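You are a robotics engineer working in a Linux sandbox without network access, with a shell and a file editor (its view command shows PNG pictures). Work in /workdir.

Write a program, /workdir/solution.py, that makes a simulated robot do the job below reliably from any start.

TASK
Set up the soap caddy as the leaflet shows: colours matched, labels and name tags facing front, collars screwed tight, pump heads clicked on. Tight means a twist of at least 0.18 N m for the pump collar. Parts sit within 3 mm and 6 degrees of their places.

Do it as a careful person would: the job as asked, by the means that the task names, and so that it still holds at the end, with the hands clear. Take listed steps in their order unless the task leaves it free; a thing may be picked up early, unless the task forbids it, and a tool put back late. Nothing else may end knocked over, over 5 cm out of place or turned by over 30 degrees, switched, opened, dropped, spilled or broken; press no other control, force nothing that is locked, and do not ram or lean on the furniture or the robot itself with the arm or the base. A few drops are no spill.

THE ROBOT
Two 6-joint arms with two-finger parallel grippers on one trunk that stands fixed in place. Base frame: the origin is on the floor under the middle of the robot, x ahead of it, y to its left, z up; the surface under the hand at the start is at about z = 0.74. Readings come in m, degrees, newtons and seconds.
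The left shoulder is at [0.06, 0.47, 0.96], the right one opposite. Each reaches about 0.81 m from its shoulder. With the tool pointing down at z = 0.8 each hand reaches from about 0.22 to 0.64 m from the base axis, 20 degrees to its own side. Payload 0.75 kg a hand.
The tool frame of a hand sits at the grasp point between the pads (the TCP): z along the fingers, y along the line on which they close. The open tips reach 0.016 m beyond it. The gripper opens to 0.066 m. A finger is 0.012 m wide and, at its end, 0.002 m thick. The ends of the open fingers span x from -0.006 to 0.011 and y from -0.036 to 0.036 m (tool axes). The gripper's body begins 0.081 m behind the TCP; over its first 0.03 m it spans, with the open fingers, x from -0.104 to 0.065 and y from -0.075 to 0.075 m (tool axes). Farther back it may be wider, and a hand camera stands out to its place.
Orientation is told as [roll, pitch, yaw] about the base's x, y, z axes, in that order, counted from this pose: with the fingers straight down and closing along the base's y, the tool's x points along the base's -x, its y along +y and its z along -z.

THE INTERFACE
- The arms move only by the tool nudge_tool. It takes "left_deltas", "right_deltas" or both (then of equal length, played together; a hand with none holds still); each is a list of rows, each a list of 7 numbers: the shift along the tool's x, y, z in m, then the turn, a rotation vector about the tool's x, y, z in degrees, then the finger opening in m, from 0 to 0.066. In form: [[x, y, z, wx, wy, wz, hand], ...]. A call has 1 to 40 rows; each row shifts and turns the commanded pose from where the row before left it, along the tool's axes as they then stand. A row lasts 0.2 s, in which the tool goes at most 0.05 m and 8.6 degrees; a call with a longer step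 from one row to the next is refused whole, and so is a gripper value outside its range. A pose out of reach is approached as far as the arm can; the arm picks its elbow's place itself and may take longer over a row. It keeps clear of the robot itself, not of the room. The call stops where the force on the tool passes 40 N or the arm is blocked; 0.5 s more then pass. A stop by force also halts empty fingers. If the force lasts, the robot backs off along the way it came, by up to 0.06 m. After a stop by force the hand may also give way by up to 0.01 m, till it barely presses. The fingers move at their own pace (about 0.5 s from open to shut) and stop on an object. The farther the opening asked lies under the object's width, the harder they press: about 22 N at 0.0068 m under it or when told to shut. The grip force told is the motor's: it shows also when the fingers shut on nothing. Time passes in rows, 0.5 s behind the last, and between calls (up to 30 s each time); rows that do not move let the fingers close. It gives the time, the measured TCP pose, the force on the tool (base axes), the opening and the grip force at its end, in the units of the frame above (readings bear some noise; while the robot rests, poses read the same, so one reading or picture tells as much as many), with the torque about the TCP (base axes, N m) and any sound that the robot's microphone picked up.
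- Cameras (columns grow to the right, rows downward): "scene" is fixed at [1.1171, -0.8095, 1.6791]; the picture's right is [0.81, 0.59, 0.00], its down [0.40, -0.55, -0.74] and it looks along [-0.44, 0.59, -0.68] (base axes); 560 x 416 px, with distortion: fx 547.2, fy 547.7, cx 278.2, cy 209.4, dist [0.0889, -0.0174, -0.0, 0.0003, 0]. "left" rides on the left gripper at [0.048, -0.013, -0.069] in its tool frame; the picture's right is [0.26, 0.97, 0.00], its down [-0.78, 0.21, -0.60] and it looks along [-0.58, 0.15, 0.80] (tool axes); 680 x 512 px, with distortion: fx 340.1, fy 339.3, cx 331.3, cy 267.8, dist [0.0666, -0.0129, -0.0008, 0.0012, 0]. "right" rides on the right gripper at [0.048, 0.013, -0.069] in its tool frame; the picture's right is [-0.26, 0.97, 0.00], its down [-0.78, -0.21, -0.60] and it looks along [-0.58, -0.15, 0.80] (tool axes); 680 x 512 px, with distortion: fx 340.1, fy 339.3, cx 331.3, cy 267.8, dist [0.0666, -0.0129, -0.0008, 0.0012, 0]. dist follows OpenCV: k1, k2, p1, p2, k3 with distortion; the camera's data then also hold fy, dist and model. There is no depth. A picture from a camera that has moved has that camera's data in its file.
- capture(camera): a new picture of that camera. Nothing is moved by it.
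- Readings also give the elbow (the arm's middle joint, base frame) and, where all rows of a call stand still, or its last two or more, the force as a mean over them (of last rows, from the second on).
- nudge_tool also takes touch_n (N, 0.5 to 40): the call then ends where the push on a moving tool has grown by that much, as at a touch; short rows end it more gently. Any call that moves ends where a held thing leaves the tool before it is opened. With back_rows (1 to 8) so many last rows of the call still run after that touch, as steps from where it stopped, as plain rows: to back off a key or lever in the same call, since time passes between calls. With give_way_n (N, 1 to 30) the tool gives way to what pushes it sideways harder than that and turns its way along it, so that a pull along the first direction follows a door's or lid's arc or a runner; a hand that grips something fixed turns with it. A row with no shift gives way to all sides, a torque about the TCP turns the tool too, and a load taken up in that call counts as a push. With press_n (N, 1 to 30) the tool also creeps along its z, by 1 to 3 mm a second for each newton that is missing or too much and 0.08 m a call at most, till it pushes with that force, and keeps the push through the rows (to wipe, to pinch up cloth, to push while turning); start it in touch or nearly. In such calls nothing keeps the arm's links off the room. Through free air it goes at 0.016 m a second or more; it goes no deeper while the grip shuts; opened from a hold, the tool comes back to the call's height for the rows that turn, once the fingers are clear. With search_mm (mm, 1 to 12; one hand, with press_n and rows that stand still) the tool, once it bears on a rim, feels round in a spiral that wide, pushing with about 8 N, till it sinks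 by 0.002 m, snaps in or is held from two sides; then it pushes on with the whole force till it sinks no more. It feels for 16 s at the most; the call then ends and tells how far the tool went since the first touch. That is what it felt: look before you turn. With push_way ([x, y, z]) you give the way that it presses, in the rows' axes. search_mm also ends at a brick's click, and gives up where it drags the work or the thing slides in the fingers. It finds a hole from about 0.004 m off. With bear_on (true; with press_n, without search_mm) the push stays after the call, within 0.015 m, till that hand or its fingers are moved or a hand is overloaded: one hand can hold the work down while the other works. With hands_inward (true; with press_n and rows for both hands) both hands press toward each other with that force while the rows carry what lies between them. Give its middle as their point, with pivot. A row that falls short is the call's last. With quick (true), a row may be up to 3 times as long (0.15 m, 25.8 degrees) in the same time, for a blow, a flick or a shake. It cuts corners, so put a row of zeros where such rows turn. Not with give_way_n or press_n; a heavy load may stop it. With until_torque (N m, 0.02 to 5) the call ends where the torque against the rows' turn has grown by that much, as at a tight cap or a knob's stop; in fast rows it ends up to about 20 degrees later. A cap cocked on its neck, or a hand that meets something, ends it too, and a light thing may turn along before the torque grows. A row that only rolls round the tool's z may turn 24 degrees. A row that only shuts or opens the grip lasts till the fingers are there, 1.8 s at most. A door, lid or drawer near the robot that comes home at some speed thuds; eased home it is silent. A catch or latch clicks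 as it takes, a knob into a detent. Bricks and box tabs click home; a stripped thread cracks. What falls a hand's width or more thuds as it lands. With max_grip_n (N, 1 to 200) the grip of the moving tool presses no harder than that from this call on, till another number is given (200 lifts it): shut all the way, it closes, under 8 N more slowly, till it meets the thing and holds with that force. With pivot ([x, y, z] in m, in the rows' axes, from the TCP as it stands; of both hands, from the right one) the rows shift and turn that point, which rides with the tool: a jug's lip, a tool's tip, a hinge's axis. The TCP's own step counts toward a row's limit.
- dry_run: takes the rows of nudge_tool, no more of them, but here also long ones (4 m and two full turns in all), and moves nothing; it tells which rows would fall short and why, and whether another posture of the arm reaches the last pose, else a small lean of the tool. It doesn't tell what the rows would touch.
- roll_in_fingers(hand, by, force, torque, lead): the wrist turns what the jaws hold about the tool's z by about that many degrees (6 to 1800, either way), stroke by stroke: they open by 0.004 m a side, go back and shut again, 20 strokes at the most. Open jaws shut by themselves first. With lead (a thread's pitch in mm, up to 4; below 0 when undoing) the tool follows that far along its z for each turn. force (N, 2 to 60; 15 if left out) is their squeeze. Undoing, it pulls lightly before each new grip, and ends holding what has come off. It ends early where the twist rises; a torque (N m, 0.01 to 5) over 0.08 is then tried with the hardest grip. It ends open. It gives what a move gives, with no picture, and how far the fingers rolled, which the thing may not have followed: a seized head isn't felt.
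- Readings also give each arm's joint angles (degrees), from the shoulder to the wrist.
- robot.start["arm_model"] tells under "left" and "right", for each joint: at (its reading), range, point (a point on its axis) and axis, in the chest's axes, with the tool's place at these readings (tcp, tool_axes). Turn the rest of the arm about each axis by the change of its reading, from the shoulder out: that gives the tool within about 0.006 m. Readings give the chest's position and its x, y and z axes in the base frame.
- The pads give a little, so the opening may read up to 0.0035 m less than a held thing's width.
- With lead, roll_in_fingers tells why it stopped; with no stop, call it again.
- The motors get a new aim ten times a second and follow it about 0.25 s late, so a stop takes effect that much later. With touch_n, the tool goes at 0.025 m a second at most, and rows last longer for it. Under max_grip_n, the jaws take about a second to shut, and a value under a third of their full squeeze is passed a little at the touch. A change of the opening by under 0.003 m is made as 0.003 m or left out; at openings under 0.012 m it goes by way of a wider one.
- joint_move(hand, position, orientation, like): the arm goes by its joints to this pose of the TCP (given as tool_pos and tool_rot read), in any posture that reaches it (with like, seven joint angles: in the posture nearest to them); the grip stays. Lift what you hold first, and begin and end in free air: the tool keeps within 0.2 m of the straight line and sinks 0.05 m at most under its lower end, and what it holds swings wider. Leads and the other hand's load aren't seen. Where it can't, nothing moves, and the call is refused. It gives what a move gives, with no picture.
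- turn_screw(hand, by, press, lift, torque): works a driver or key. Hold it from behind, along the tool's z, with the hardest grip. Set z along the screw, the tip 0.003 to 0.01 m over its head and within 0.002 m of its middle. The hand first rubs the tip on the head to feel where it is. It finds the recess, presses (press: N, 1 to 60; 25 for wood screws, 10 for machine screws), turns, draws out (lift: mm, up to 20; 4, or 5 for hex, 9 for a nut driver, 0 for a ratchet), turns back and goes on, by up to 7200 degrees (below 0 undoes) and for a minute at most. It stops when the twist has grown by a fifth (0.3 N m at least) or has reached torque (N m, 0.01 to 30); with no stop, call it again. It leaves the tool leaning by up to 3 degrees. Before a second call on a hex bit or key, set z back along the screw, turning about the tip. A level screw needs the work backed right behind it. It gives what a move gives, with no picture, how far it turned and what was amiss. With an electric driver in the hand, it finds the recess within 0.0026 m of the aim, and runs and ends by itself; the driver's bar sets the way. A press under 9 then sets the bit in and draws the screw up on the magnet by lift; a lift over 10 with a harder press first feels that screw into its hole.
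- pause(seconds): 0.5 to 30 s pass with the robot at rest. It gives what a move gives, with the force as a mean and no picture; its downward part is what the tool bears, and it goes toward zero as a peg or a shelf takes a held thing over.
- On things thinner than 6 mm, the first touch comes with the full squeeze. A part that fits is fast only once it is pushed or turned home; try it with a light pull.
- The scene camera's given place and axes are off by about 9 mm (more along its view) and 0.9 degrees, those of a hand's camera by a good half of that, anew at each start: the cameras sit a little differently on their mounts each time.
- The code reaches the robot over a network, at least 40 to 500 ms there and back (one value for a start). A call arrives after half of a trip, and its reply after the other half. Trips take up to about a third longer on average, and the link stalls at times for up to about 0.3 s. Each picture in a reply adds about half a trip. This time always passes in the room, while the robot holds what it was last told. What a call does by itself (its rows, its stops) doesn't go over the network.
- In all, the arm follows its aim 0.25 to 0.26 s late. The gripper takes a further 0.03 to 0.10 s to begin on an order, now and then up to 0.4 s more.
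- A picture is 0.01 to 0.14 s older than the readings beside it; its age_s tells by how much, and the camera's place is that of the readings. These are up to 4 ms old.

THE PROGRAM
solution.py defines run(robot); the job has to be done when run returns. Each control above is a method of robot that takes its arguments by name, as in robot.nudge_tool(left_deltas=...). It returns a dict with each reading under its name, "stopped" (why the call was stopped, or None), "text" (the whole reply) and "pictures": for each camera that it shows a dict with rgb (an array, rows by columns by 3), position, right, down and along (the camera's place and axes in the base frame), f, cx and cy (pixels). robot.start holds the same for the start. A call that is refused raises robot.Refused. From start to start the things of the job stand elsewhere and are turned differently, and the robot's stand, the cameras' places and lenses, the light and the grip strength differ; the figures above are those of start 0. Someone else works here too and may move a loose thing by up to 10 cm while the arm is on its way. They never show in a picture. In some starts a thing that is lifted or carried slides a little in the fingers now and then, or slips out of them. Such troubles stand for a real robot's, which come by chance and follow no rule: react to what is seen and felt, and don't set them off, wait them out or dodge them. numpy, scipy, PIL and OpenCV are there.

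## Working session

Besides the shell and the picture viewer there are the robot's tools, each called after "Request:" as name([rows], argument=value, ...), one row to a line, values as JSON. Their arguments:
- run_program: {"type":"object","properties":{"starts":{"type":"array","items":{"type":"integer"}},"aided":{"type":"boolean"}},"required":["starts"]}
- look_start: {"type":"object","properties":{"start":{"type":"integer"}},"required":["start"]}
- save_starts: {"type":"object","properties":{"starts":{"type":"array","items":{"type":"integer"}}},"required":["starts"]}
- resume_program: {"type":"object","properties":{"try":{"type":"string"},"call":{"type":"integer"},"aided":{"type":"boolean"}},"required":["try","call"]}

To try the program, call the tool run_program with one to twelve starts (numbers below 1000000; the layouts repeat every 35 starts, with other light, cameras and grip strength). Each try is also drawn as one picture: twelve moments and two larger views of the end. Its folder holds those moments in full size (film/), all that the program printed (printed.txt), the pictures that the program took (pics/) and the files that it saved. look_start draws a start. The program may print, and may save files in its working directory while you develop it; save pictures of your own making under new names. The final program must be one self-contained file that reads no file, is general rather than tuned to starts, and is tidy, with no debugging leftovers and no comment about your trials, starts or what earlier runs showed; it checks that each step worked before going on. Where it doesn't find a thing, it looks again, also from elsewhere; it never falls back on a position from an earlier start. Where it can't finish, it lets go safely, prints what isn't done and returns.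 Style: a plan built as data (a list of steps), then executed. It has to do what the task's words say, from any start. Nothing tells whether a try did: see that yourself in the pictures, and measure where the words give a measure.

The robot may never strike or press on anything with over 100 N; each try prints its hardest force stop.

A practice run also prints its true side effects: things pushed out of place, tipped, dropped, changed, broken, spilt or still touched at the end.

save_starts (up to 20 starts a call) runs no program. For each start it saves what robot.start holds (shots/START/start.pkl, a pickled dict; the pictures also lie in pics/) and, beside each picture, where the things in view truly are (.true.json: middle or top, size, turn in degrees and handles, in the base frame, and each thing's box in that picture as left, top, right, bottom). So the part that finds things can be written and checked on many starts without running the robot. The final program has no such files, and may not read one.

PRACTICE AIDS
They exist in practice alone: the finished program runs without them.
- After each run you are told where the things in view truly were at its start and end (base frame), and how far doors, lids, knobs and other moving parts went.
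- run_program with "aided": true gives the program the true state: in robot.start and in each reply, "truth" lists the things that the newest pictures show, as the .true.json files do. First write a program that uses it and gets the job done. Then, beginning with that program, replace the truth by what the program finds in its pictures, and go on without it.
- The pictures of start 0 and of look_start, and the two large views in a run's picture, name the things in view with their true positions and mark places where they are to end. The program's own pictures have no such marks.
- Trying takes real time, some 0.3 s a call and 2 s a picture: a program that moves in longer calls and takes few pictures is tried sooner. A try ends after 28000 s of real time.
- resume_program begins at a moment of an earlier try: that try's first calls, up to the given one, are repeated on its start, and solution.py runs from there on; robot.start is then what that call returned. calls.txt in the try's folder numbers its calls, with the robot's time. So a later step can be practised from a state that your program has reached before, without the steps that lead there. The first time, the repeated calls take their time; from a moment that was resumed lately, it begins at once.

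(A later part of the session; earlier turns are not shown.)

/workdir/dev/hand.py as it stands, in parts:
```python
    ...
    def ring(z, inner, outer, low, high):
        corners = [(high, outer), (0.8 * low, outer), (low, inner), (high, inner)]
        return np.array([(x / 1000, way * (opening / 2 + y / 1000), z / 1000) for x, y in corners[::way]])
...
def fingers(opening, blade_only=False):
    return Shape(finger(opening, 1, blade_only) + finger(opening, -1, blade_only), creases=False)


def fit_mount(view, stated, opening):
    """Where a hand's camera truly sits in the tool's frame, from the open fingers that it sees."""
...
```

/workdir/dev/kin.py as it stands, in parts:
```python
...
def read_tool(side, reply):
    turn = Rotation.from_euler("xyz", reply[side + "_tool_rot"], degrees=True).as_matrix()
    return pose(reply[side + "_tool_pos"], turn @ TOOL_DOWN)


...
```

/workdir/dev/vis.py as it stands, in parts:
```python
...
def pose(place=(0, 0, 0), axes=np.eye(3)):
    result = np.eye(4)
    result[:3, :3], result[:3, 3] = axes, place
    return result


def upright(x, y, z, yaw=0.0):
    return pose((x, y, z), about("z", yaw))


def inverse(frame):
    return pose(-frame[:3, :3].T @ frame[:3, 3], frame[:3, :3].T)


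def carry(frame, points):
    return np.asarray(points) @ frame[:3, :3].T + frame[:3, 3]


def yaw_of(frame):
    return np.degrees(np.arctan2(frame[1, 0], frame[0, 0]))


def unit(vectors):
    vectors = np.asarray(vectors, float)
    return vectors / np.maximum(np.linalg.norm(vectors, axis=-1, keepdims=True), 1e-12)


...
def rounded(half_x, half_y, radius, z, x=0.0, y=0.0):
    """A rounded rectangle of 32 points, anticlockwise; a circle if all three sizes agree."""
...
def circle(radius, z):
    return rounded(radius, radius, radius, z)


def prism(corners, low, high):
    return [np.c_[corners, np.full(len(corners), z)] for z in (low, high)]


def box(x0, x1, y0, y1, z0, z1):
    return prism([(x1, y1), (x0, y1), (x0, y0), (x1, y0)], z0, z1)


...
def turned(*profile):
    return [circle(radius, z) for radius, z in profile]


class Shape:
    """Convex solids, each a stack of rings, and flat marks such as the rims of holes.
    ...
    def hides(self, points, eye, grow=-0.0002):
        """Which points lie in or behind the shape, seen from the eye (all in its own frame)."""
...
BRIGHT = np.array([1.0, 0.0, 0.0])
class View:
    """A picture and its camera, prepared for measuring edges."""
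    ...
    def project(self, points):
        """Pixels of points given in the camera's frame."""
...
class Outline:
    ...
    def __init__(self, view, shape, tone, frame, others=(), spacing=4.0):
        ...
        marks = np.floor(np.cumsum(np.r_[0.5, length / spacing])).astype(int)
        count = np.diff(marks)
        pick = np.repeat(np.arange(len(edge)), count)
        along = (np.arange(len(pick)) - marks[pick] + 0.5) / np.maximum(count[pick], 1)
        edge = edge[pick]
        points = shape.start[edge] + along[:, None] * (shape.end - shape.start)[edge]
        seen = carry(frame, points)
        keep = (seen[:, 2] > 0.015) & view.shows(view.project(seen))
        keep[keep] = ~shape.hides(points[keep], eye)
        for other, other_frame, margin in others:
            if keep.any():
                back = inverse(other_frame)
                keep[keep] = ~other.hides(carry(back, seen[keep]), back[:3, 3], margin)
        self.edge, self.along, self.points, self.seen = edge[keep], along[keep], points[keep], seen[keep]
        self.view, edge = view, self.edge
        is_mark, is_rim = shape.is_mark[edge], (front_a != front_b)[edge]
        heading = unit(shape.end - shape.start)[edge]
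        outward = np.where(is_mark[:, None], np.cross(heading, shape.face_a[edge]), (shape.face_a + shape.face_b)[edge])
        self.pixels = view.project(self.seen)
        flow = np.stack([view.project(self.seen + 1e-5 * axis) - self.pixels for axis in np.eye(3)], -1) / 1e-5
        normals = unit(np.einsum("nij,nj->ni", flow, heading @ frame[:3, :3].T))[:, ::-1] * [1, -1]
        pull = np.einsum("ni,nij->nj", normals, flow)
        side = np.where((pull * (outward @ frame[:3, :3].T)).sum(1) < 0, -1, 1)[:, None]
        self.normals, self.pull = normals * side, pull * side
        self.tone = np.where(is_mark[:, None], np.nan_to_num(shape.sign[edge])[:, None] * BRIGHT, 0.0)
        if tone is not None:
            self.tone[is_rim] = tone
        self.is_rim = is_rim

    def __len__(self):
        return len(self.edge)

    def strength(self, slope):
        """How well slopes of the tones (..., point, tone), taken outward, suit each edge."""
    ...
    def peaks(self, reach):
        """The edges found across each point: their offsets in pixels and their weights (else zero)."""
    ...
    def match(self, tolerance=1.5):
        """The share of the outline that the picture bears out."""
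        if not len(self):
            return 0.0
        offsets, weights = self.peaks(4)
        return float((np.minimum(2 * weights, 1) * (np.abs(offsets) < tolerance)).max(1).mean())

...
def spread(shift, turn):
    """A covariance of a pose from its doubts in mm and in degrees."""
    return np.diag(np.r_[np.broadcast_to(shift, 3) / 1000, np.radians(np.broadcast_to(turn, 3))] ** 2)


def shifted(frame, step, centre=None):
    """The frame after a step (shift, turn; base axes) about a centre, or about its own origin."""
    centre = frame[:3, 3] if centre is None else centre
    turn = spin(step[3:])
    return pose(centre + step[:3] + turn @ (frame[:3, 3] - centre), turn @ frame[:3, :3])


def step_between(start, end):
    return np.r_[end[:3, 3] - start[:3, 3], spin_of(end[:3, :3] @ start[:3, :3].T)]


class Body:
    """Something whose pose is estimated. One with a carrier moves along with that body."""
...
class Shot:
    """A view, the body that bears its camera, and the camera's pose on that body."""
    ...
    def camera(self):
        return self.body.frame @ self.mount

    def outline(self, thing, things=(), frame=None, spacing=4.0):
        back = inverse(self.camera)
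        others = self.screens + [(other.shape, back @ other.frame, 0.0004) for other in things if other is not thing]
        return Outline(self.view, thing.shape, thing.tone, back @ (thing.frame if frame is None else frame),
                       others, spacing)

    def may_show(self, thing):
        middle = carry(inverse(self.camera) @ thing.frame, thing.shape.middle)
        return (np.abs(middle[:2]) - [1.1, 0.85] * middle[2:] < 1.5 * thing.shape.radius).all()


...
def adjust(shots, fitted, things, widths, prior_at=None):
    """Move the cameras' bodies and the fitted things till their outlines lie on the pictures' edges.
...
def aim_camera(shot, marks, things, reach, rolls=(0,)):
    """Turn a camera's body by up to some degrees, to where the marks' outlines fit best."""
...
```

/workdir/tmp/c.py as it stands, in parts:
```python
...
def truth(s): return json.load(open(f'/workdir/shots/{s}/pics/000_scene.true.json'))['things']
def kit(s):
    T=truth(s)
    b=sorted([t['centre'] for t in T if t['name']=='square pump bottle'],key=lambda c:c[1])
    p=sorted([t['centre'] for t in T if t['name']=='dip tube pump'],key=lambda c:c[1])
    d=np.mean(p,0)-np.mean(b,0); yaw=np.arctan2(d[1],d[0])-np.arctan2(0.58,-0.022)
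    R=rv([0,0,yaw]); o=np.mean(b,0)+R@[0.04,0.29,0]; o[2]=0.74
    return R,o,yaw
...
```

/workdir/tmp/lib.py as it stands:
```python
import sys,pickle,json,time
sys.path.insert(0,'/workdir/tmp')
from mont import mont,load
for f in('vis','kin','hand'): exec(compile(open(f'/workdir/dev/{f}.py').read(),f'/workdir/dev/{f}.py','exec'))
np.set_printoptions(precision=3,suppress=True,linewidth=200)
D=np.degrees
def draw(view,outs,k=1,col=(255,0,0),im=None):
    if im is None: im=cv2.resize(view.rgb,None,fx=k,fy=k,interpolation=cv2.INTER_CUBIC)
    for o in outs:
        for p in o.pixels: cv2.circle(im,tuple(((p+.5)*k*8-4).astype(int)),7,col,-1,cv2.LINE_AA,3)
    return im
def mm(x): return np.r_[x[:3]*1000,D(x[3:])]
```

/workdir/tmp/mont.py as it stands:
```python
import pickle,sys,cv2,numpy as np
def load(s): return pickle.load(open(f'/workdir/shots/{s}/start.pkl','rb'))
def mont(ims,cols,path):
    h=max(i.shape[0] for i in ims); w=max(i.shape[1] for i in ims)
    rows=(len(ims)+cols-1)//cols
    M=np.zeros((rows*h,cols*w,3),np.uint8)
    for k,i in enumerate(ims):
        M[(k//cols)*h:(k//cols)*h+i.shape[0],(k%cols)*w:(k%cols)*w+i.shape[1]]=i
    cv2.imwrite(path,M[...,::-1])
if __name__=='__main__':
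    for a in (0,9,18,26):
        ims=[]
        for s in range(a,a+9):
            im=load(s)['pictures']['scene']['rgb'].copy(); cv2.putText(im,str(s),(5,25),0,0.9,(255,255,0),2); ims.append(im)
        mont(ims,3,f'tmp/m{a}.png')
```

View /workdir/tmp/a.png

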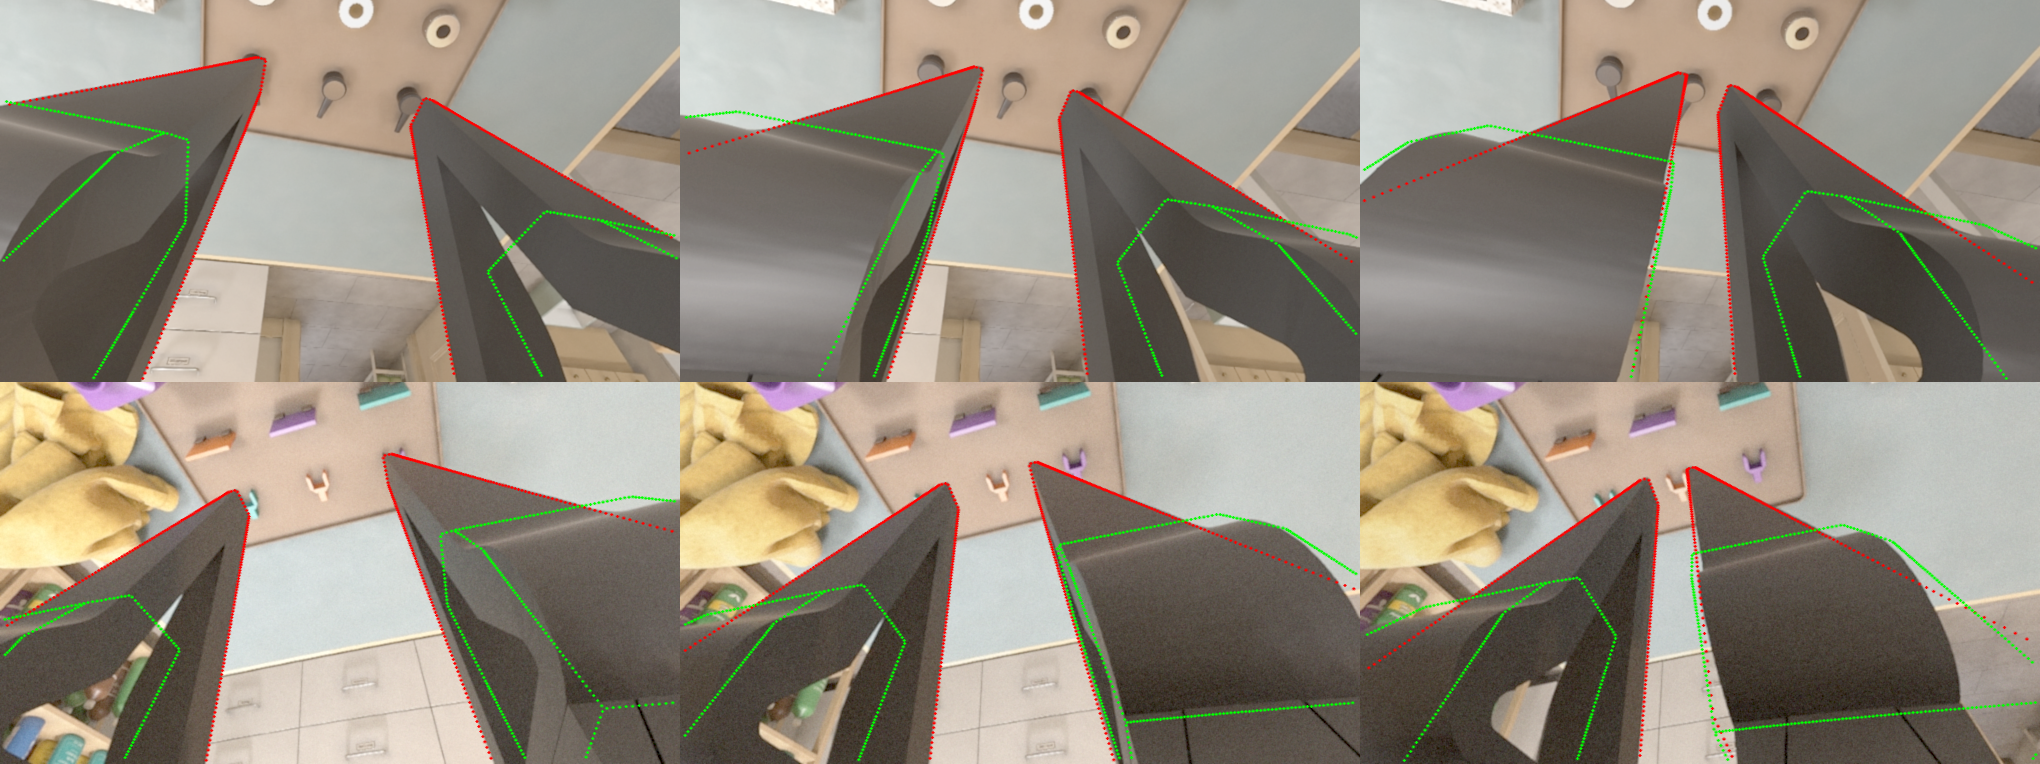

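```bash
cd /workdir && python3 - <<'E'
s=open('dev/hand.py').read()
import re
s=re.sub(r"    bump = \[.*\]\n","    bump = [ring(-66, 7.9, 31, 0, 26), ring(-46, 5.8, 27, 0, 26), ring(-38, 5, 25, 0, 22.5), ring(-32, 4.4, 22, 0, 17)]\n",s)
open('dev/hand.py','w').write(s)
E
cd tmp && cat > pg.py <<'E'
from lib import *
import c as C
TONES={'teal':unit([0,-1,.1]),'orange':unit([0,.8,-.6]),'purple':unit([0,.3,.95])}
G=dict(cl=111.4,cw=44.7,ch=34.4,pp=71.5,px=-9.9,pw=25.2,pr=5.9,sx=34.7,sl=22.1,sw=2.05,
 bw=25,bh=97.9,bs=105,br=7,nr=11.8,ni=9.5,sr=13,bt=119,la=17,lz0=30,lz1=80,
 tl=148,tw=133,tr=9.4,th=9.7,gl=22,gw=2,gh=36,
 rw=17,rl=112.2,rz=119,rt=4.6,
 fr=12,fz=113.7,f0=112,s1=6.5,z1=130,s2=3.9,pb=8,pz=84.3,pc=70.7,pt=2.5,z2=143,
 kr=15.8,kt=14.7,kz=14.8,kh=6.6,kk=16,hr=11.9,hc=13,hz=14,hz2=19,ht=11,hh=21,nl=40,n0=4.5,n1=3,nz0=16,nz1=16,
 c0=-18,cy=9,c1=-12,cb=11,c2=-14,ci=7,c3=-1,c4=-2,c5=3.5,c6=6,ct=4.5,c7=18,cz=12,
 lx0=-99.5,lq0=6.4,lx1=-249.2,lq1=266.1,lw=210.2)
def shapes(G):
    g=type('g',(),{k:v/1000 for k,v in G.items()}); S={}
    top=box(-g.cw,g.cw,-g.cl,g.cl,0,g.ch)
    S['caddy']=Shape([top],[(top[1],1)]+[(rounded(g.pw,g.pw,g.pr,g.ch,g.px,k*g.pp),-1) for k in(-1,0,1)]+[(box(g.sx-g.sw,g.sx+g.sw,k*g.pp-g.sl,k*g.pp+g.sl,0,g.ch)[1],-1) for k in(-1,0,1)],creases=False)
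    lab=np.array([(g.bw,g.la,g.lz1),(g.bw,-g.la,g.lz1),(g.bw,-g.la,g.lz0),(g.bw,g.la,g.lz0)])
    S['bottle']=Shape([[rounded(g.bw,g.bw,g.br,0),rounded(g.bw,g.bw,g.br,g.bh),circle(g.sr,g.bs)],turned((g.nr,g.bs-.002),(g.nr,g.bt))],[(circle(g.ni,g.bt),-1),(lab,1)],creases=False)
    S['tag']=Shape([box(-g.gw,g.gw,-g.gl,g.gl,0,g.gh)])
    S['tray']=Shape([[rounded(g.tl,g.tw,g.tr,0),rounded(g.tl,g.tw,g.tr,g.th)]],creases=False)
    S['rack']=Shape([box(-g.rw,g.rw,-g.rl,g.rl,g.rz-g.rt,g.rz)])
    S['pump']=Shape([turned((g.fr,g.f0),(g.fr,g.fz)),turned((g.s1,g.fz),(g.s1,g.z1)),turned((g.s2,g.z1),(g.s2,g.z2)),turned((g.pt,g.pc),(g.pb,g.pz),(g.pb,g.f0)),turned((g.pt,0),(g.pt,g.pc))],creases=False)
    S['collar']=Shape([turned((g.kr,0),(g.kr,g.kz),(g.kt,g.kk))],[(circle(g.kh,g.kk),-1),(circle(g.kt,g.kk),1)],creases=False)
    noz=[circle(r,x)[:,[2,0,1]]+[0,0,z] for r,x,z in((g.n0,.008,g.nz0),(g.n1,g.nl,g.nz1))]
    S['head']=Shape([turned((g.hr,0),(g.hr,g.hz)),turned((g.hc,g.hz),(g.hc,g.hz2),(g.ht,g.hh)),noz],creases=False)
    jaw=np.array([(g.c4,g.cb),(g.c1,g.cb),(g.c0,g.cy),(g.c2,g.ci),(g.c3,g.ci)])
    back=np.array([(g.c5,g.c6),(g.c4,g.cb),(g.c3,g.ci)])
    S['clip']=Shape([prism(jaw,0,g.cz),prism(jaw[::-1]*[1,-1],0,g.cz),prism(back,0,g.cz),prism(back[::-1]*[1,-1],0,g.cz),prism([(g.c5,g.c6),(g.c3,g.ci),(g.c3,-g.ci),(g.c5,-g.c6)],0,g.cz),box(g.c5-.001,g.c7,-g.ct,g.ct,0,g.cz)],creases=False)
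    S['leaflet']=Shape([[np.array([(x,g.lw,z),(x-.002,g.lw,z),(x-.002,-g.lw,z),(x,-g.lw,z)]) for x,z in((g.lx0,g.lq0),(g.lx1,g.lq1))]],creases=False)
    return S
def world(s,S,K=None):
    if K is None: R,o,_=C.kit(s); K=pose(o,R)
    W=[]
    def add(k,T,tone,dm,da,name=None):
        b=Body(K@T,spread(dm,da),S[k],None if tone is None else np.array(tone,float)); b.kind=k; b.name=name or k; W.append(b); return b
    add('caddy',upright(.03,0,0),[0,.7,-.7],[10,10,.01],[.01,.01,3])
    for y in(-.29,.29): add('tray',upright(.0506,y,0),[0,.8,-.6],[1,1,.01],[.01,.01,.3])
    add('rack',upright(-.062,.29,0),None,[1,1,.01],[.01,.01,.3])
    add('leaflet',upright(0,0,0),None,[3,3,.01],[.01,.01,1])
    for i,(k,yw) in enumerate(zip((-1,0,1),(4,8,-6))):
        for kind,x,cols,a in(('bottle',-.04,('purple','teal','orange'),yw),('tag',.055,('orange','purple','teal'),0),('clip',.137,('teal','orange','purple'),0)):
            add(kind,upright(x,-.29+k*.085,.004,a),TONES[cols[i]],[1,1,.01],[.01,.01,2],kind+' '+cols[i])
        add('pump',upright(-.062,.29+k*.072,.008),[1,0,0],[1,1,.3],[.5,.5,.01])
        add('collar',upright(.035,.29+k*.085,.004),None,[1,1,.01],.01)
        add('head',upright(.115,.29+k*.085,.004,0),[-1,0,0],[2,2,.01],[.01,.01,15])
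    return K,W
def mounts(d):
    M={}
    for side in('left','right'):
        v=View(d['pictures'][side]); M[side]=fit_mount(v,inverse(read_tool(side,d))@v.stated,.0659)[0]
    return M
def shots_of(run,s,keep=lambda n:True):
    d=pickle.load(open(f'/workdir/runs/{run}/log.pkl','rb')); M=mounts(load(s)); out=[]
    for n,side,r,rep in d:
        if side=='scene' or not keep(n): continue
        v=View(r['pictures'][side]); T=read_tool(side,rep)
        sh=Shot(v,Body(T,spread(10,3)),M[side],[(fingers(rep[side+'_gripper_width']),inverse(M[side]),.001)])
        sh.name=n; sh.side=side; sh.rep=rep; sh.read=T; out.append(sh)
    return out
def over(sh,W,k=1): return draw(sh.view,[sh.outline(t,[u for u in W if u.kind!='tray']) for t in W if sh.may_show(t)],k)
if __name__=='__main__':
    S=shapes(G); K,W=world(7,S)
    print([(t['name'],carry(inverse(K),t['centre']),t['yaw']) for t in C.truth(7) if 'head' in t['name'] or 'collar' in t['name']])
    SH=shots_of('007_start7',7,lambda n:n[0] in'rl' and n[1]!='w')
    solid=[w for w in W if w.kind!='tray']
    for sh in SH:
        t=time.time(); aim_camera(sh,W,solid,7,(-4,-2,0,2,4)); t1=time.time()
        keep=[w.frame for w in W]
        adjust([sh],W,solid,(8,5,3,2,1.5,1))
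        q=[(w.kind[:3],round(sh.outline(w,solid).match(),1)) for w in W if sh.may_show(w) and len(sh.outline(w,solid))>30]
        print(sh.name,mm(step_between(sh.read,sh.body.frame)).round(1),round(t1-t,2),round(time.time()-t1,2),round(np.mean([x[1] for x in q]),2))
        for w,f in zip(W,keep): w.frame=f
    pickle.dump({sh.name:sh.body.frame for sh in SH},open('cams7.pkl','wb'))
    d={s.name:s for s in SH}
    mont([over(d[n],W) for n in('rt0','rt3','rt9','rc1','lt0','lt3')],3,'a.png')
E
python3 pg.py
```

```text
[('pump collar', array([0.0352, 0.2055, 0.012 ]), 90.0), ('press-on pump head', array([0.1282, 0.2091, 0.014 ]), 105.0), ('pump collar', array([0.0347, 0.2905, 0.012 ]), 90.0), ('press-on pump head', array([0.1287, 0.2881, 0.014 ]), 80.0)]
ru0 [ 1.1  3.1 -1.5  1.3 -1.8 -2.2] 0.24 0.19 0.76
ru1 [ 2.   1.1 -2.2  1.6 -1.8 -2.3] 0.16 0.18 0.8
ru2 [-0.5  2.3 -0.3  1.3 -2.2 -2.3] 0.26 0.3 0.78
ru3 [-1.   1.8 -1.6  1.5 -2.3 -2.3] 0.2 0.28 0.69
rt0 [-0.5  1.6 -0.3  2.2 -1.9 -1.5] 0.18 0.21 0.76
rt1 [-0.9  2.3  0.5  3.1 -2.1 -1.2] 0.17 0.18 0.76
rt2 [-1.3  1.2 -0.5  1.8 -2.4 -2.4] 0.17 0.16 0.73
rt3 [-1.   1.6  2.3  1.1 -2.8 -2.3] 0.12 0.15 0.69
rt4 [-0.5  1.8  2.7  0.6 -3.5 -2.5] 0.13 0.15 0.71
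rt5 [-0.3  1.8  3.6  0.7 -3.5 -2.4] 0.15 0.15 0.71
rt6 [-0.6 -0.   1.8  1.2 -3.1 -2.5] 0.15 0.14 0.72
rt7 [ 0.2  0.3  1.6  1.2 -3.2 -2.5] 0.15 0.14 0.76
rt8 [-1.1  1.1 -0.4  1.3 -2.5 -2.3] 0.16 0.19 0.74
rt9 [-0.7  1.9  0.9  1.1 -2.4 -2.2] 0.16 0.14 0.8
rt10 [-3.6  5.8  3.5  3.  -1.1 -1. ] 0.17 0.15 0.81
rt11 [-1.7  5.2  1.7  2.4 -1.6 -1.9] 0.18 0.13 0.83
rc0 [-5.   3.   0.6  3.9 -1.2 -0.6] 0.19 0.22 0.83
rc1 [-8.3  5.2  0.1  4.  -0.5  0. ] 0.19 0.15 0.84
rc2 [-7.8 -3.2  0.4  3.8  0.4 -0.7] 0.15 0.1 0.27
rc3 [-7.6 -3.4  0.6  3.9  0.4 -0.8] 0.15 0.08 0.27
rc4 [-6.5 -2.8  0.5  3.8  0.6 -0.4] 0.14 0.09 0.4
rc5 [-7.8 -3.4  0.5  3.8  0.5 -0.7] 0.16 0.09 0.4
rc6 [-7.1 -0.9  0.4  3.7  0.7 -0.5] 0.14 0.08 0.4
rc7 [-7.6  4.6  1.4  3.9 -0.1 -0.4] 0.19 0.16 0.84
rc8 [-7.5  6.   1.2  4.   0.4 -0. ] 0.17 0.19 0.86
rc9 [-3.3  4.4  0.7  3.3 -0.9 -1.8] 0.22 0.14 0.88
rs0 [-1.1  2.2 -1.3  2.1 -2.  -2.5] 0.15 0.17 0.87
rs1 [ 0.3  0.7  2.3  2.2 -1.4 -2.9] 0.15 0.15 0.95
rs2 [ 0.2  0.4  5.2  1.9 -0.9 -2.8] 0.15 0.12 0.83
lu0 [ 3.   0.2 -2.5  1.8 -0.8 -1.4] 0.18 0.18 0.82
lu1 [ 1.2  0.5 -3.7  1.4 -1.4 -1.6] 0.13 0.15 0.87
lu2 [ 0.8 -0.9 -2.3  1.7 -1.1 -1.3] 0.27 0.33 0.83
lu3 [ 1.3 -0.5 -3.8  1.4 -0.8 -1.5] 0.24 0.29 0.8
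lt0 [ 0.6 -0.8 -3.4  1.8 -0.6 -2. ] 0.2 0.21 0.78
lt1 [-0.2 -2.9 -2.7  1.8 -1.  -2.6] 0.13 0.17 0.74
lt2 [-1.1 -1.9 -2.5  1.7 -0.8 -2. ] 0.14 0.17 0.76
lt3 [-1.  -1.8 -1.   1.7 -1.2 -2.1] 0.09 0.12 0.85
lt4 [ 0.4 -1.7  0.2  1.4 -1.4 -2.5] 0.09 0.13 0.62
lt5 [ 0.1 -1.5 -0.2  1.7 -1.2 -2.5] 0.1 0.14 0.82
lt6 [-1.4  0.1 -1.9  1.5 -1.3 -2.6] 0.13 0.15 0.73
lt7 [-1.7 -0.2 -1.5  1.3 -1.5 -2.1] 0.12 0.16 0.78
lt8 [-0.6  0.2 -3.5  1.4 -0.5 -1.7] 0.24 0.21 0.75
lt9 [ 1.5  0.7 -3.9  1.4 -0.1 -2. ] 0.17 0.15 0.79
lt10 [ 1.8 -2.  -1.8  1.2 -0.4 -2.6] 0.16 0.19 0.87
lt11 [ 1.5 -2.1 -0.8  1.6 -1.  -2.1] 0.18 0.16 0.87
lc0 [-0.7 -2.  -0.6  1.6 -1.7 -1.8] 0.19 0.19 0.79
lc1 [-1.7 -5.2 -0.9  1.9 -1.6 -2.1] 0.2 0.16 0.82
lc2 [ 0.  -3.1 -1.5  1.6 -0.8 -2.2] 0.16 0.08 0.75
lc3 [ 0.  -3.1 -0.9  1.6 -0.8 -2.1] 0.16 0.1 0.75
lc4 [-0.6 -2.9 -1.   1.6 -0.6 -2.1] 0.15 0.09 0.75
lc5 [-0.4 -3.  -0.6  1.5 -0.8 -2.1] 0.16 0.1 0.75
lc6 [ 0.1 -3.5 -0.6  1.8 -0.5 -2.1] 0.15 0.09 0.75
lc7 [-1.5 -3.6 -2.2  1.7 -1.3 -2.2] 0.21 0.17 0.8
lc8 [-2.2 -4.5 -0.9  1.4 -1.8 -1.9] 0.21 0.19 0.8
lc9 [ 1.   0.1 -2.2  1.1 -1.1 -2.1] 0.26 0.15 0.74
ls0 [ 1.8 -0.2 -3.7  1.6 -1.3 -1.4] 0.17 0.21 0.82
ls1 [ 0.   0.8 -3.2  1.5 -1.6 -1.8] 0.16 0.16 0.72
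ls2 [ 0.1 -1.1 -1.4  1.7 -1.1 -1.8] 0.17 0.15 0.78
```

View /workdir/tmp/a.png

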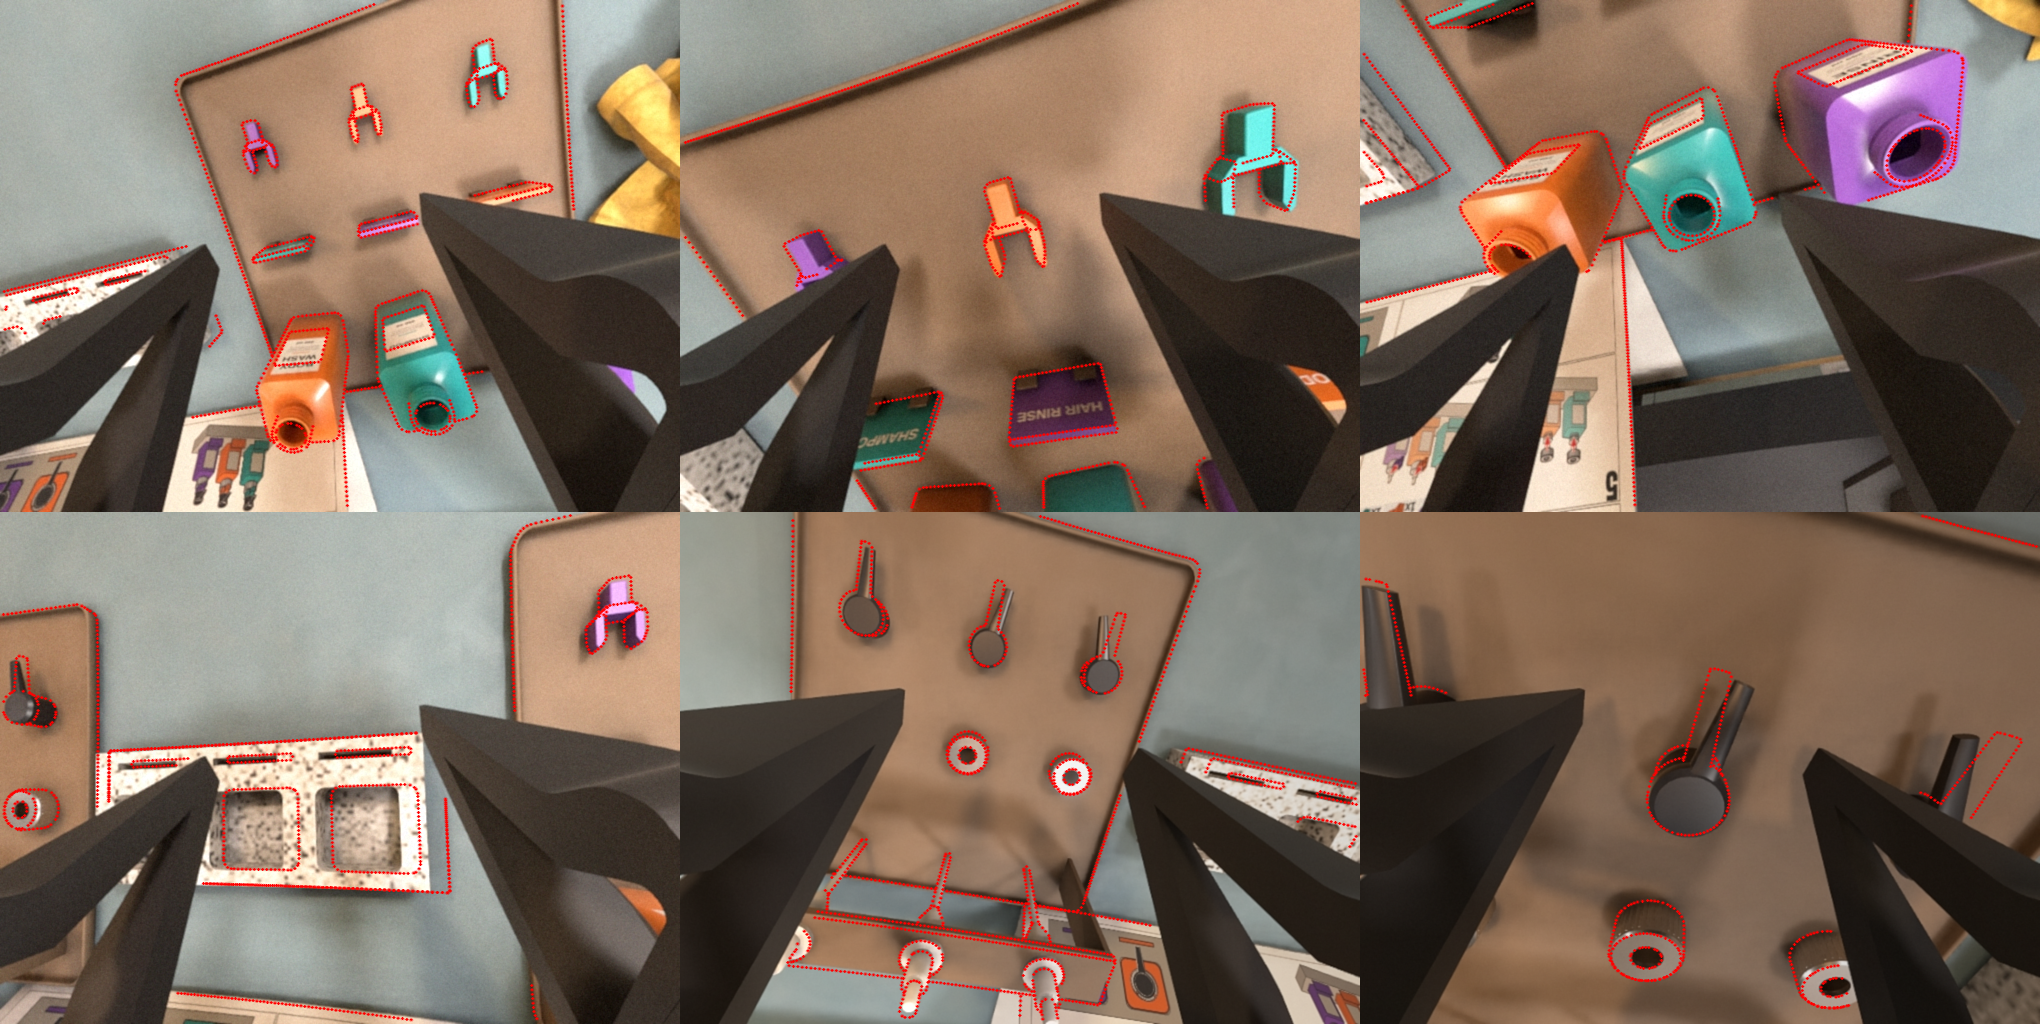

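```bash
cd /workdir/tmp && cat > pb.py <<'E'
from pg import *
import os
if os.path.exists('G2.json'): G.update(json.load(open('G2.json')))
FIX={'bw','bt','gh','gl','z2','kk','hh','cz','c7'}
def bundle(SH,W,G,widths,free=True):
    names=[k for k in G if k not in FIX] if free else []
    bodies=[s.body for s in SH]+W; sp={b:slice(6*k,6*k+6) for k,b in enumerate(bodies)}; n=6*len(bodies); N=n+len(names)
    prior=block_diag(*[np.linalg.inv(b.doubt) for b in bodies],np.eye(len(names))/2**2); moved=np.zeros(N)
    solid=[w for w in W if w.kind!='tray']
    for width in widths:
        S=shapes(G)
        for w in W: w.shape=S[w.kind]
        dS={}
        for j,k in enumerate(names):
            S2=shapes({**G,k:G[k]+.01})
            for kind in S:
                if len(S2[kind].start)==len(S[kind].start) and np.abs(S2[kind].start-S[kind].start).max()>1e-9: dS.setdefault(kind,[]).append((n+j,(S2[kind].start-S[kind].start)*100,(S2[kind].end-S[kind].end)*100))
        blocks=[]
        for sh in SH:
            for t in filter(sh.may_show,W):
                if t.name=='bottle orange' and sh.name in LATE: continue
                o=sh.outline(t,[u for u in solid if sh.may_show(u)])
                if len(o)<4: continue
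                pull=o.pull@sh.camera[:3,:3].T; P=carry(t.frame,o.points)
                cols=list(range(sp[t].start,sp[t].stop))+list(range(sp[sh.body].start,sp[sh.body].stop))
                J=[np.c_[pull,np.cross(P-t.frame[:3,3],pull)],-np.c_[pull,np.cross(P-sh.body.frame[:3,3],pull)]]
                pl=pull@t.frame[:3,:3]
                for j,a,b in dS.get(t.kind,[]):
                    cols.append(j); J.append(((a[o.edge]*(1-o.along[:,None])+b[o.edge]*o.along[:,None])*pl).sum(1)[:,None])
                blocks.append((np.array(cols),np.hstack(J),*o.peaks(int(2.5*width+2))))
        step=np.zeros(N)
        for it in range(5):
            H=prior.copy(); g=-prior@(step+moved); tot=0;cnt=0;rs=0
            for cols,J,off,wt in blocks:
                miss=off-(J@step[cols])[:,None]; sh_=wt*np.exp(-.5*(miss/width)**2); sh_/=(sh_.sum(1,keepdims=True)+.15)
                tot+=sh_.sum(); cnt+=len(J); rs+=(sh_*miss**2).sum(); sh_/=3*width**2
                H[np.ix_(cols,cols)]+=J.T@(J*sh_.sum(1)[:,None]); g[cols]+=J.T@(sh_*miss).sum(1)
            step+=np.linalg.solve(H,g)
        moved+=step
        for b in bodies: b.frame=shifted(b.frame,step[sp[b]])
        for j,k in enumerate(names): G[k]+=step[n+j]
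        print(width,round(tot/cnt,3),round((rs/tot)**.5,3),flush=True)
    Cv=np.linalg.inv(H)
    for b in bodies: b.post=Cv[sp[b],sp[b]]
    S=shapes(G)
    for w in W: w.shape=S[w.kind]
    return {k:Cv[n+j,n+j]**.5 for j,k in enumerate(names)}
LATE=set()
if __name__=='__main__':
    S=shapes(G); K,W=world(7,S); solid=[w for w in W if w.kind!='tray']
    W[0].frame=K@upright(.03,.009,0)
    for w,a in zip([w for w in W if w.kind=='head'],(15,-10,5)): w.frame=w.frame@upright(0,0,0,a)
    SH=shots_of('007_start7',7,lambda n:n[0] in'rl' and n[1]!='w'); cams=pickle.load(open('cams7.pkl','rb'))
    LATE={s.name for s in SH if s.side=='left'}
    for sh in SH:
        sh.body.frame=cams[sh.name]
        if sh.name[:2]=='rc' and sh.name[2] in'23456': sh.body.frame=shifted(sh.read,step_between(SH[17].read,cams['rc1']))
    bundle(SH,W,G,(6,4,3),False)
    sd=bundle(SH,W,G,(4,3,2,1.5,1.2,1,.8))
    print(' '.join(f'{k}={G[k]:.2f}'+('?' if sd.get(k,0)>.3 else '') for k in G))
    for w in W: f=inverse(K)@w.frame; print(w.name,(f[:3,3]*1000).round(1),round(yaw_of(f),1),end=' | ')
    json.dump(G,open('G2.json','w')); pickle.dump(({s.name:(s.body.frame,s.body.post) for s in SH},[w.frame for w in W]),open('fit7.pkl','wb'))
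    d={s.name:s for s in SH}
    def cr(n,x,y,s=180):
        im=over(d[n],W,3); x0=int(np.clip(x-s/2,0,680-s))*3; y0=int(np.clip(y-s/2,0,512-s))*3
        return cv2.resize(im[y0:y0+3*s,x0:x0+3*s],(400,400),interpolation=cv2.INTER_AREA)
    mont([cr('rt4',325,235),cr('rt4',620,140),cr('rc2',470,300,300),cr('lt4',350,270,220),cr('lt7',330,255,130),cr('lt4',280,430,130),cr('lt9',325,260,130),cr('lt0',260,430,160),cr('rt9',525,130,200),cr('rt10',340,245,200),cr('rt6',315,220,200),cr('rt0',370,380,230)],4,'a.png')
E
time python3 pb.py
```

```text
6 0.804 3.48
4 0.787 2.289
3 0.769 1.685
4 0.791 2.148
3 0.775 1.559
2 0.755 0.987
1.5 0.736 0.763
1.2 0.722 0.655
1 0.707 0.582
0.8 0.686 0.511
cl=113.13 cw=45.61 ch=32.70 pp=72.67 px=-10.11 pw=25.56 pr=6.12 sx=35.39 sl=22.43 sw=2.23 bw=25.00 bh=98.08 bs=105.00? br=9.06 nr=9.86 ni=9.65 sr=13.00? bt=119.00 la=16.88 lz0=44.48 lz1=76.63 tl=150.39 tw=135.25 tr=11.62 th=9.81 gl=22.00 gw=2.12 gh=36.00 rw=17.15 rl=112.60 rz=119.06 rt=0.04 fr=13.82 fz=112.16 f0=114.18 s1=6.90 z1=128.48 s2=4.14 pb=12.17 pz=92.56? pc=70.77? pt=1.69 z2=143.00 kr=16.17 kt=15.20 kz=5.77? kh=6.49 kk=16.00 hr=11.97 hc=12.97 hz=15.65 hz2=18.84 ht=9.87? hh=21.00 nl=39.78 n0=5.30 n1=3.09 nz0=16.96 nz1=13.99 c0=-16.85 cy=9.33 c1=-15.35 cb=11.01 c2=-13.51 ci=7.14 c3=-0.07 c4=-1.00 c5=5.36 c6=5.89 ct=3.72 c7=18.00 cz=12.00 lx0=-98.93? lq0=4.56 lx1=-250.97? lq1=265.07? lw=211.94
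caddy [29.5 12.7  0. ] 0.4 | tray [  50.6 -291.7    0. ] 0.0 | tray [ 50.4 292.9   0. ] 0.0 | rack [-62.  292.3  -0. ] 0.1 | leaflet [-1.3 -0.  -0. ] 0.0 | bottle purple [ -40.2 -377.2    4. ] 4.0 | tag orange [  55.3 -377.1    4. ] 0.0 | clip teal [ 137.1 -377.1    4. ] -0.4 | pump [-61.7 217.3   7.8] -0.0 | collar [ 35.  207.2   4. ] 0.0 | head [115.4 207.1   4. ] 14.6 | bottle teal [ -40.3 -291.8    4. ] 8.1 | tag purple [  55.4 -291.6    4. ] -0.1 | clip orange [ 137.1 -291.2    4. ] 0.3 | pump [-62.6 290.7   7.9] -0.0 | collar [ 35.2 292.4   4. ] 0.0 | head [115.3 292.3   4. ] -10.0 | bottle orange [ -40.3 -206.2    4. ] -5.9 | tag teal [  55.3 -206.2    4. ] 0.2 | clip purple [ 137.2 -205.8    4. ] 0.2 | pump [-62.3 363.5   8.1] -0.0 | collar [ 35.2 377.6   4. ] -0.0 | head [115.5 377.7   4. ] 0.3 | 
real	0m21.669s
user	0m21.560s
sys	0m0.428s
```

View /workdir/tmp/a.png

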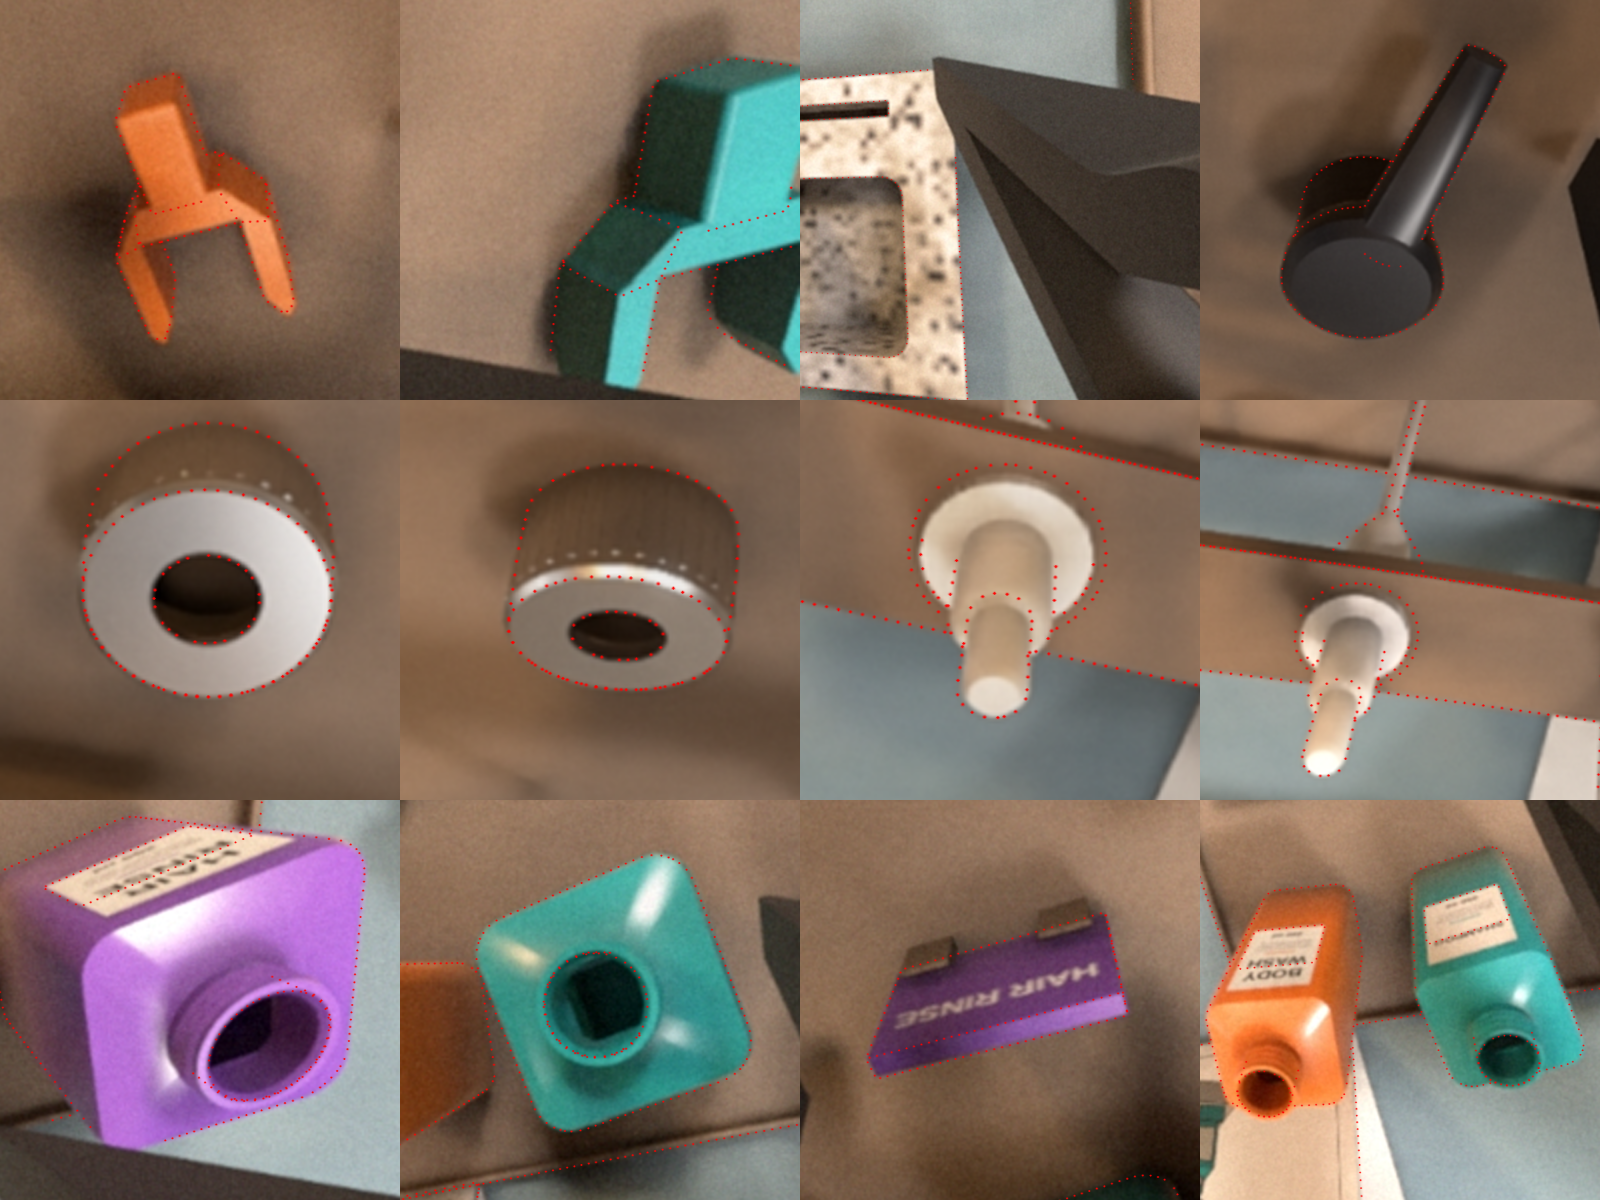

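```bash
cd /workdir && python3 - <<'E'
s=open('dev/vis.py').read()
old=s[s.index("        keep[keep] = ~shape.hides(points[keep], eye)\n"):s.index("    def __len__(self):")]
new='''        keep[keep] = ~shape.hides(points[keep], eye)
        is_mark, is_rim = shape.is_mark[edge], (front_a != front_b)[edge]
        heading = unit(shape.end - shape.start)[edge]
        outward = unit(np.cross(heading, points - eye))
        bulge = np.where(is_mark[:, None], np.cross(heading, shape.face_a[edge]), (shape.face_a + shape.face_b)[edge])
        outward *= np.where((outward * bulge).sum(1) < 0, -1, 1)[:, None]
        inner = keep & is_rim
        keep[inner] = ~shape.hides(eye + 3 * (points + 0.0005 * outward - eye)[inner], eye, 0.0)
        for other, other_frame, margin in others:
            if keep.any():
                back = inverse(other_frame)
                keep[keep] = ~other.hides(carry(back, seen[keep]), back[:3, 3], margin)
        self.view, self.edge, self.along = view, edge[keep], along[keep]
        self.points, self.seen = points[keep], seen[keep]
        self.pixels = view.project(self.seen)
        flow = np.stack([view.project(self.seen + 1e-5 * axis) - self.pixels for axis in np.eye(3)], -1) / 1e-5
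        normals = unit(np.einsum("nij,nj->ni", flow, heading[keep] @ frame[:3, :3].T))[:, ::-1] * [1, -1]
        pull = np.einsum("ni,nij->nj", normals, flow)
        side = np.where((pull * (outward[keep] @ frame[:3, :3].T)).sum(1) < 0, -1, 1)[:, None]
        self.normals, self.pull = normals * side, pull * side
        self.tone = np.nan_to_num(shape.sign[self.edge])[:, None] * BRIGHT
        if tone is not None:
            self.tone[is_rim[keep]] = tone

'''
s=s.replace(old,new); open('dev/vis.py','w').write(s)
s=open('tmp/pg.py').read()
s=s.replace("[(circle(g.ni,g.bt),-1),(lab,1)]","[(circle(g.ni,g.bt),-1),(lab,1)]").replace("turned((g.pt,0),(g.pt,g.pc))],creases","turned((g.pt,0),(g.pt,g.pc))],[(circle(g.s2,g.z2),1),(circle(g.fr,g.fz),1)],creases")
s=s.replace("[1,1,.01]","[.05,.05,.01]").replace("[2,2,.01]","[.05,.05,.01]").replace("upright(.0506,y,0)","upright(.05,y,0)")
open('tmp/pg.py','w').write(s)
import json
G=json.load(open('tmp/G2.json')); G.update(nr=11.7,ni=9.5,lz1=90,rt=4,fr=12,fz=113.7,f0=112,s1=6.5,z1=130,s2=4,pb=8,pz=84,pc=72,pt=2,kz=14.8,kr=16,ht=11,c0=-18,c1=-14,c2=-14.5,c3=-.3,c4=-1.5,c5=4.5,c6=6,ct=4,nz0=16.5,nz1=15)
json.dump(G,open('tmp/G2.json','w'))
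s=open('tmp/pb.py').read()
s=s.replace("bundle(SH,W,G,(6,4,3),False)","bundle(SH,W,G,(6,4,3,2,1.5),False)").replace("(4,3,2,1.5,1.2,1,.8)","(2,1.5,1.2,1,.8,.7)").replace("'c7'}","'c7','c0','kz','bs','sr','f0','ht','rt'}")
open('tmp/pb.py','w').write(s)
E
cd tmp; time python3 pb.py
```

```text
6 0.812 3.269
4 0.798 2.115
3 0.784 1.56
2 0.763 1.093
1.5 0.744 0.877
2 0.77 0.944
1.5 0.756 0.743
1.2 0.742 0.656
1 0.727 0.597
0.8 0.703 0.532
0.7 0.686 0.493
cl=112.24 cw=45.25 ch=32.75 pp=72.09 px=-10.03 pw=25.36 pr=6.09 sx=35.12 sl=22.26 sw=2.21 bw=25.00 bh=97.88 bs=105.00 br=9.58 nr=10.30 ni=9.61 sr=13.00 bt=119.00 la=16.76 lz0=44.76 lz1=92.33 tl=149.93 tw=134.69 tr=11.76 th=9.84 gl=22.00 gw=2.10 gh=36.00 rw=17.12 rl=112.19 rz=118.38 rt=4.00 fr=12.15 fz=113.13 f0=112.00 s1=6.65 z1=128.45 s2=3.16 pb=7.94? pz=83.44? pc=69.64? pt=1.69 z2=143.00 kr=15.78 kt=15.16 kz=14.80 kh=6.46 kk=16.00 hr=11.80 hc=12.96 hz=16.41? hz2=18.87 ht=11.00 hh=21.00 nl=39.53 n0=5.33 n1=3.05 nz0=16.93 nz1=14.17 c0=-18.00 cy=10.00 c1=-15.26? cb=10.91 c2=-14.00 ci=7.17 c3=-0.16 c4=-1.37 c5=4.94 c6=6.01 ct=3.56 c7=18.00 cz=12.00 lx0=-99.07? lq0=4.39 lx1=-250.86? lq1=265.13? lw=210.34
caddy [29.4 12.2  0. ] 0.4 | tray [  50.2 -290.5    0. ] 0.0 | tray [ 50.  290.7   0. ] 0.0 | rack [-61.9 290.   -0. ] 0.1 | leaflet [-0.4 -0.5  0. ] 0.0 | bottle purple [ -40.1 -375.2    4. ] 4.1 | tag orange [  55.  -375.1    4. ] -0.1 | clip teal [ 136.9 -375.2    4. ] 0.1 | pump [-61.6 215.2   7.9] 0.0 | collar [ 34.9 205.2   4. ] 0.0 | head [115. 205.   4.] 14.8 | bottle teal [ -40.1 -290.1    4. ] 8.0 | tag purple [  55.1 -290.1    4. ] 0.0 | clip orange [ 137.  -289.9    4. ] -0.8 | pump [-62.  288.5   8. ] -0.0 | collar [ 35.  290.1   4. ] -0.0 | head [115.  290.1   4. ] -10.1 | bottle orange [ -40.  -205.1    4. ] -6.1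 | tag teal [  55.1 -205.     4. ] 0.3 | clip purple [ 137.  -204.9    4. ] -0.1 | pump [-62.  360.9   8.3] -0.0 | collar [ 35.1 374.9   4. ] -0.0 | head [115. 375.   4.] 0.2 | 
real	0m23.106s
user	0m22.928s
sys	0m0.428s
```

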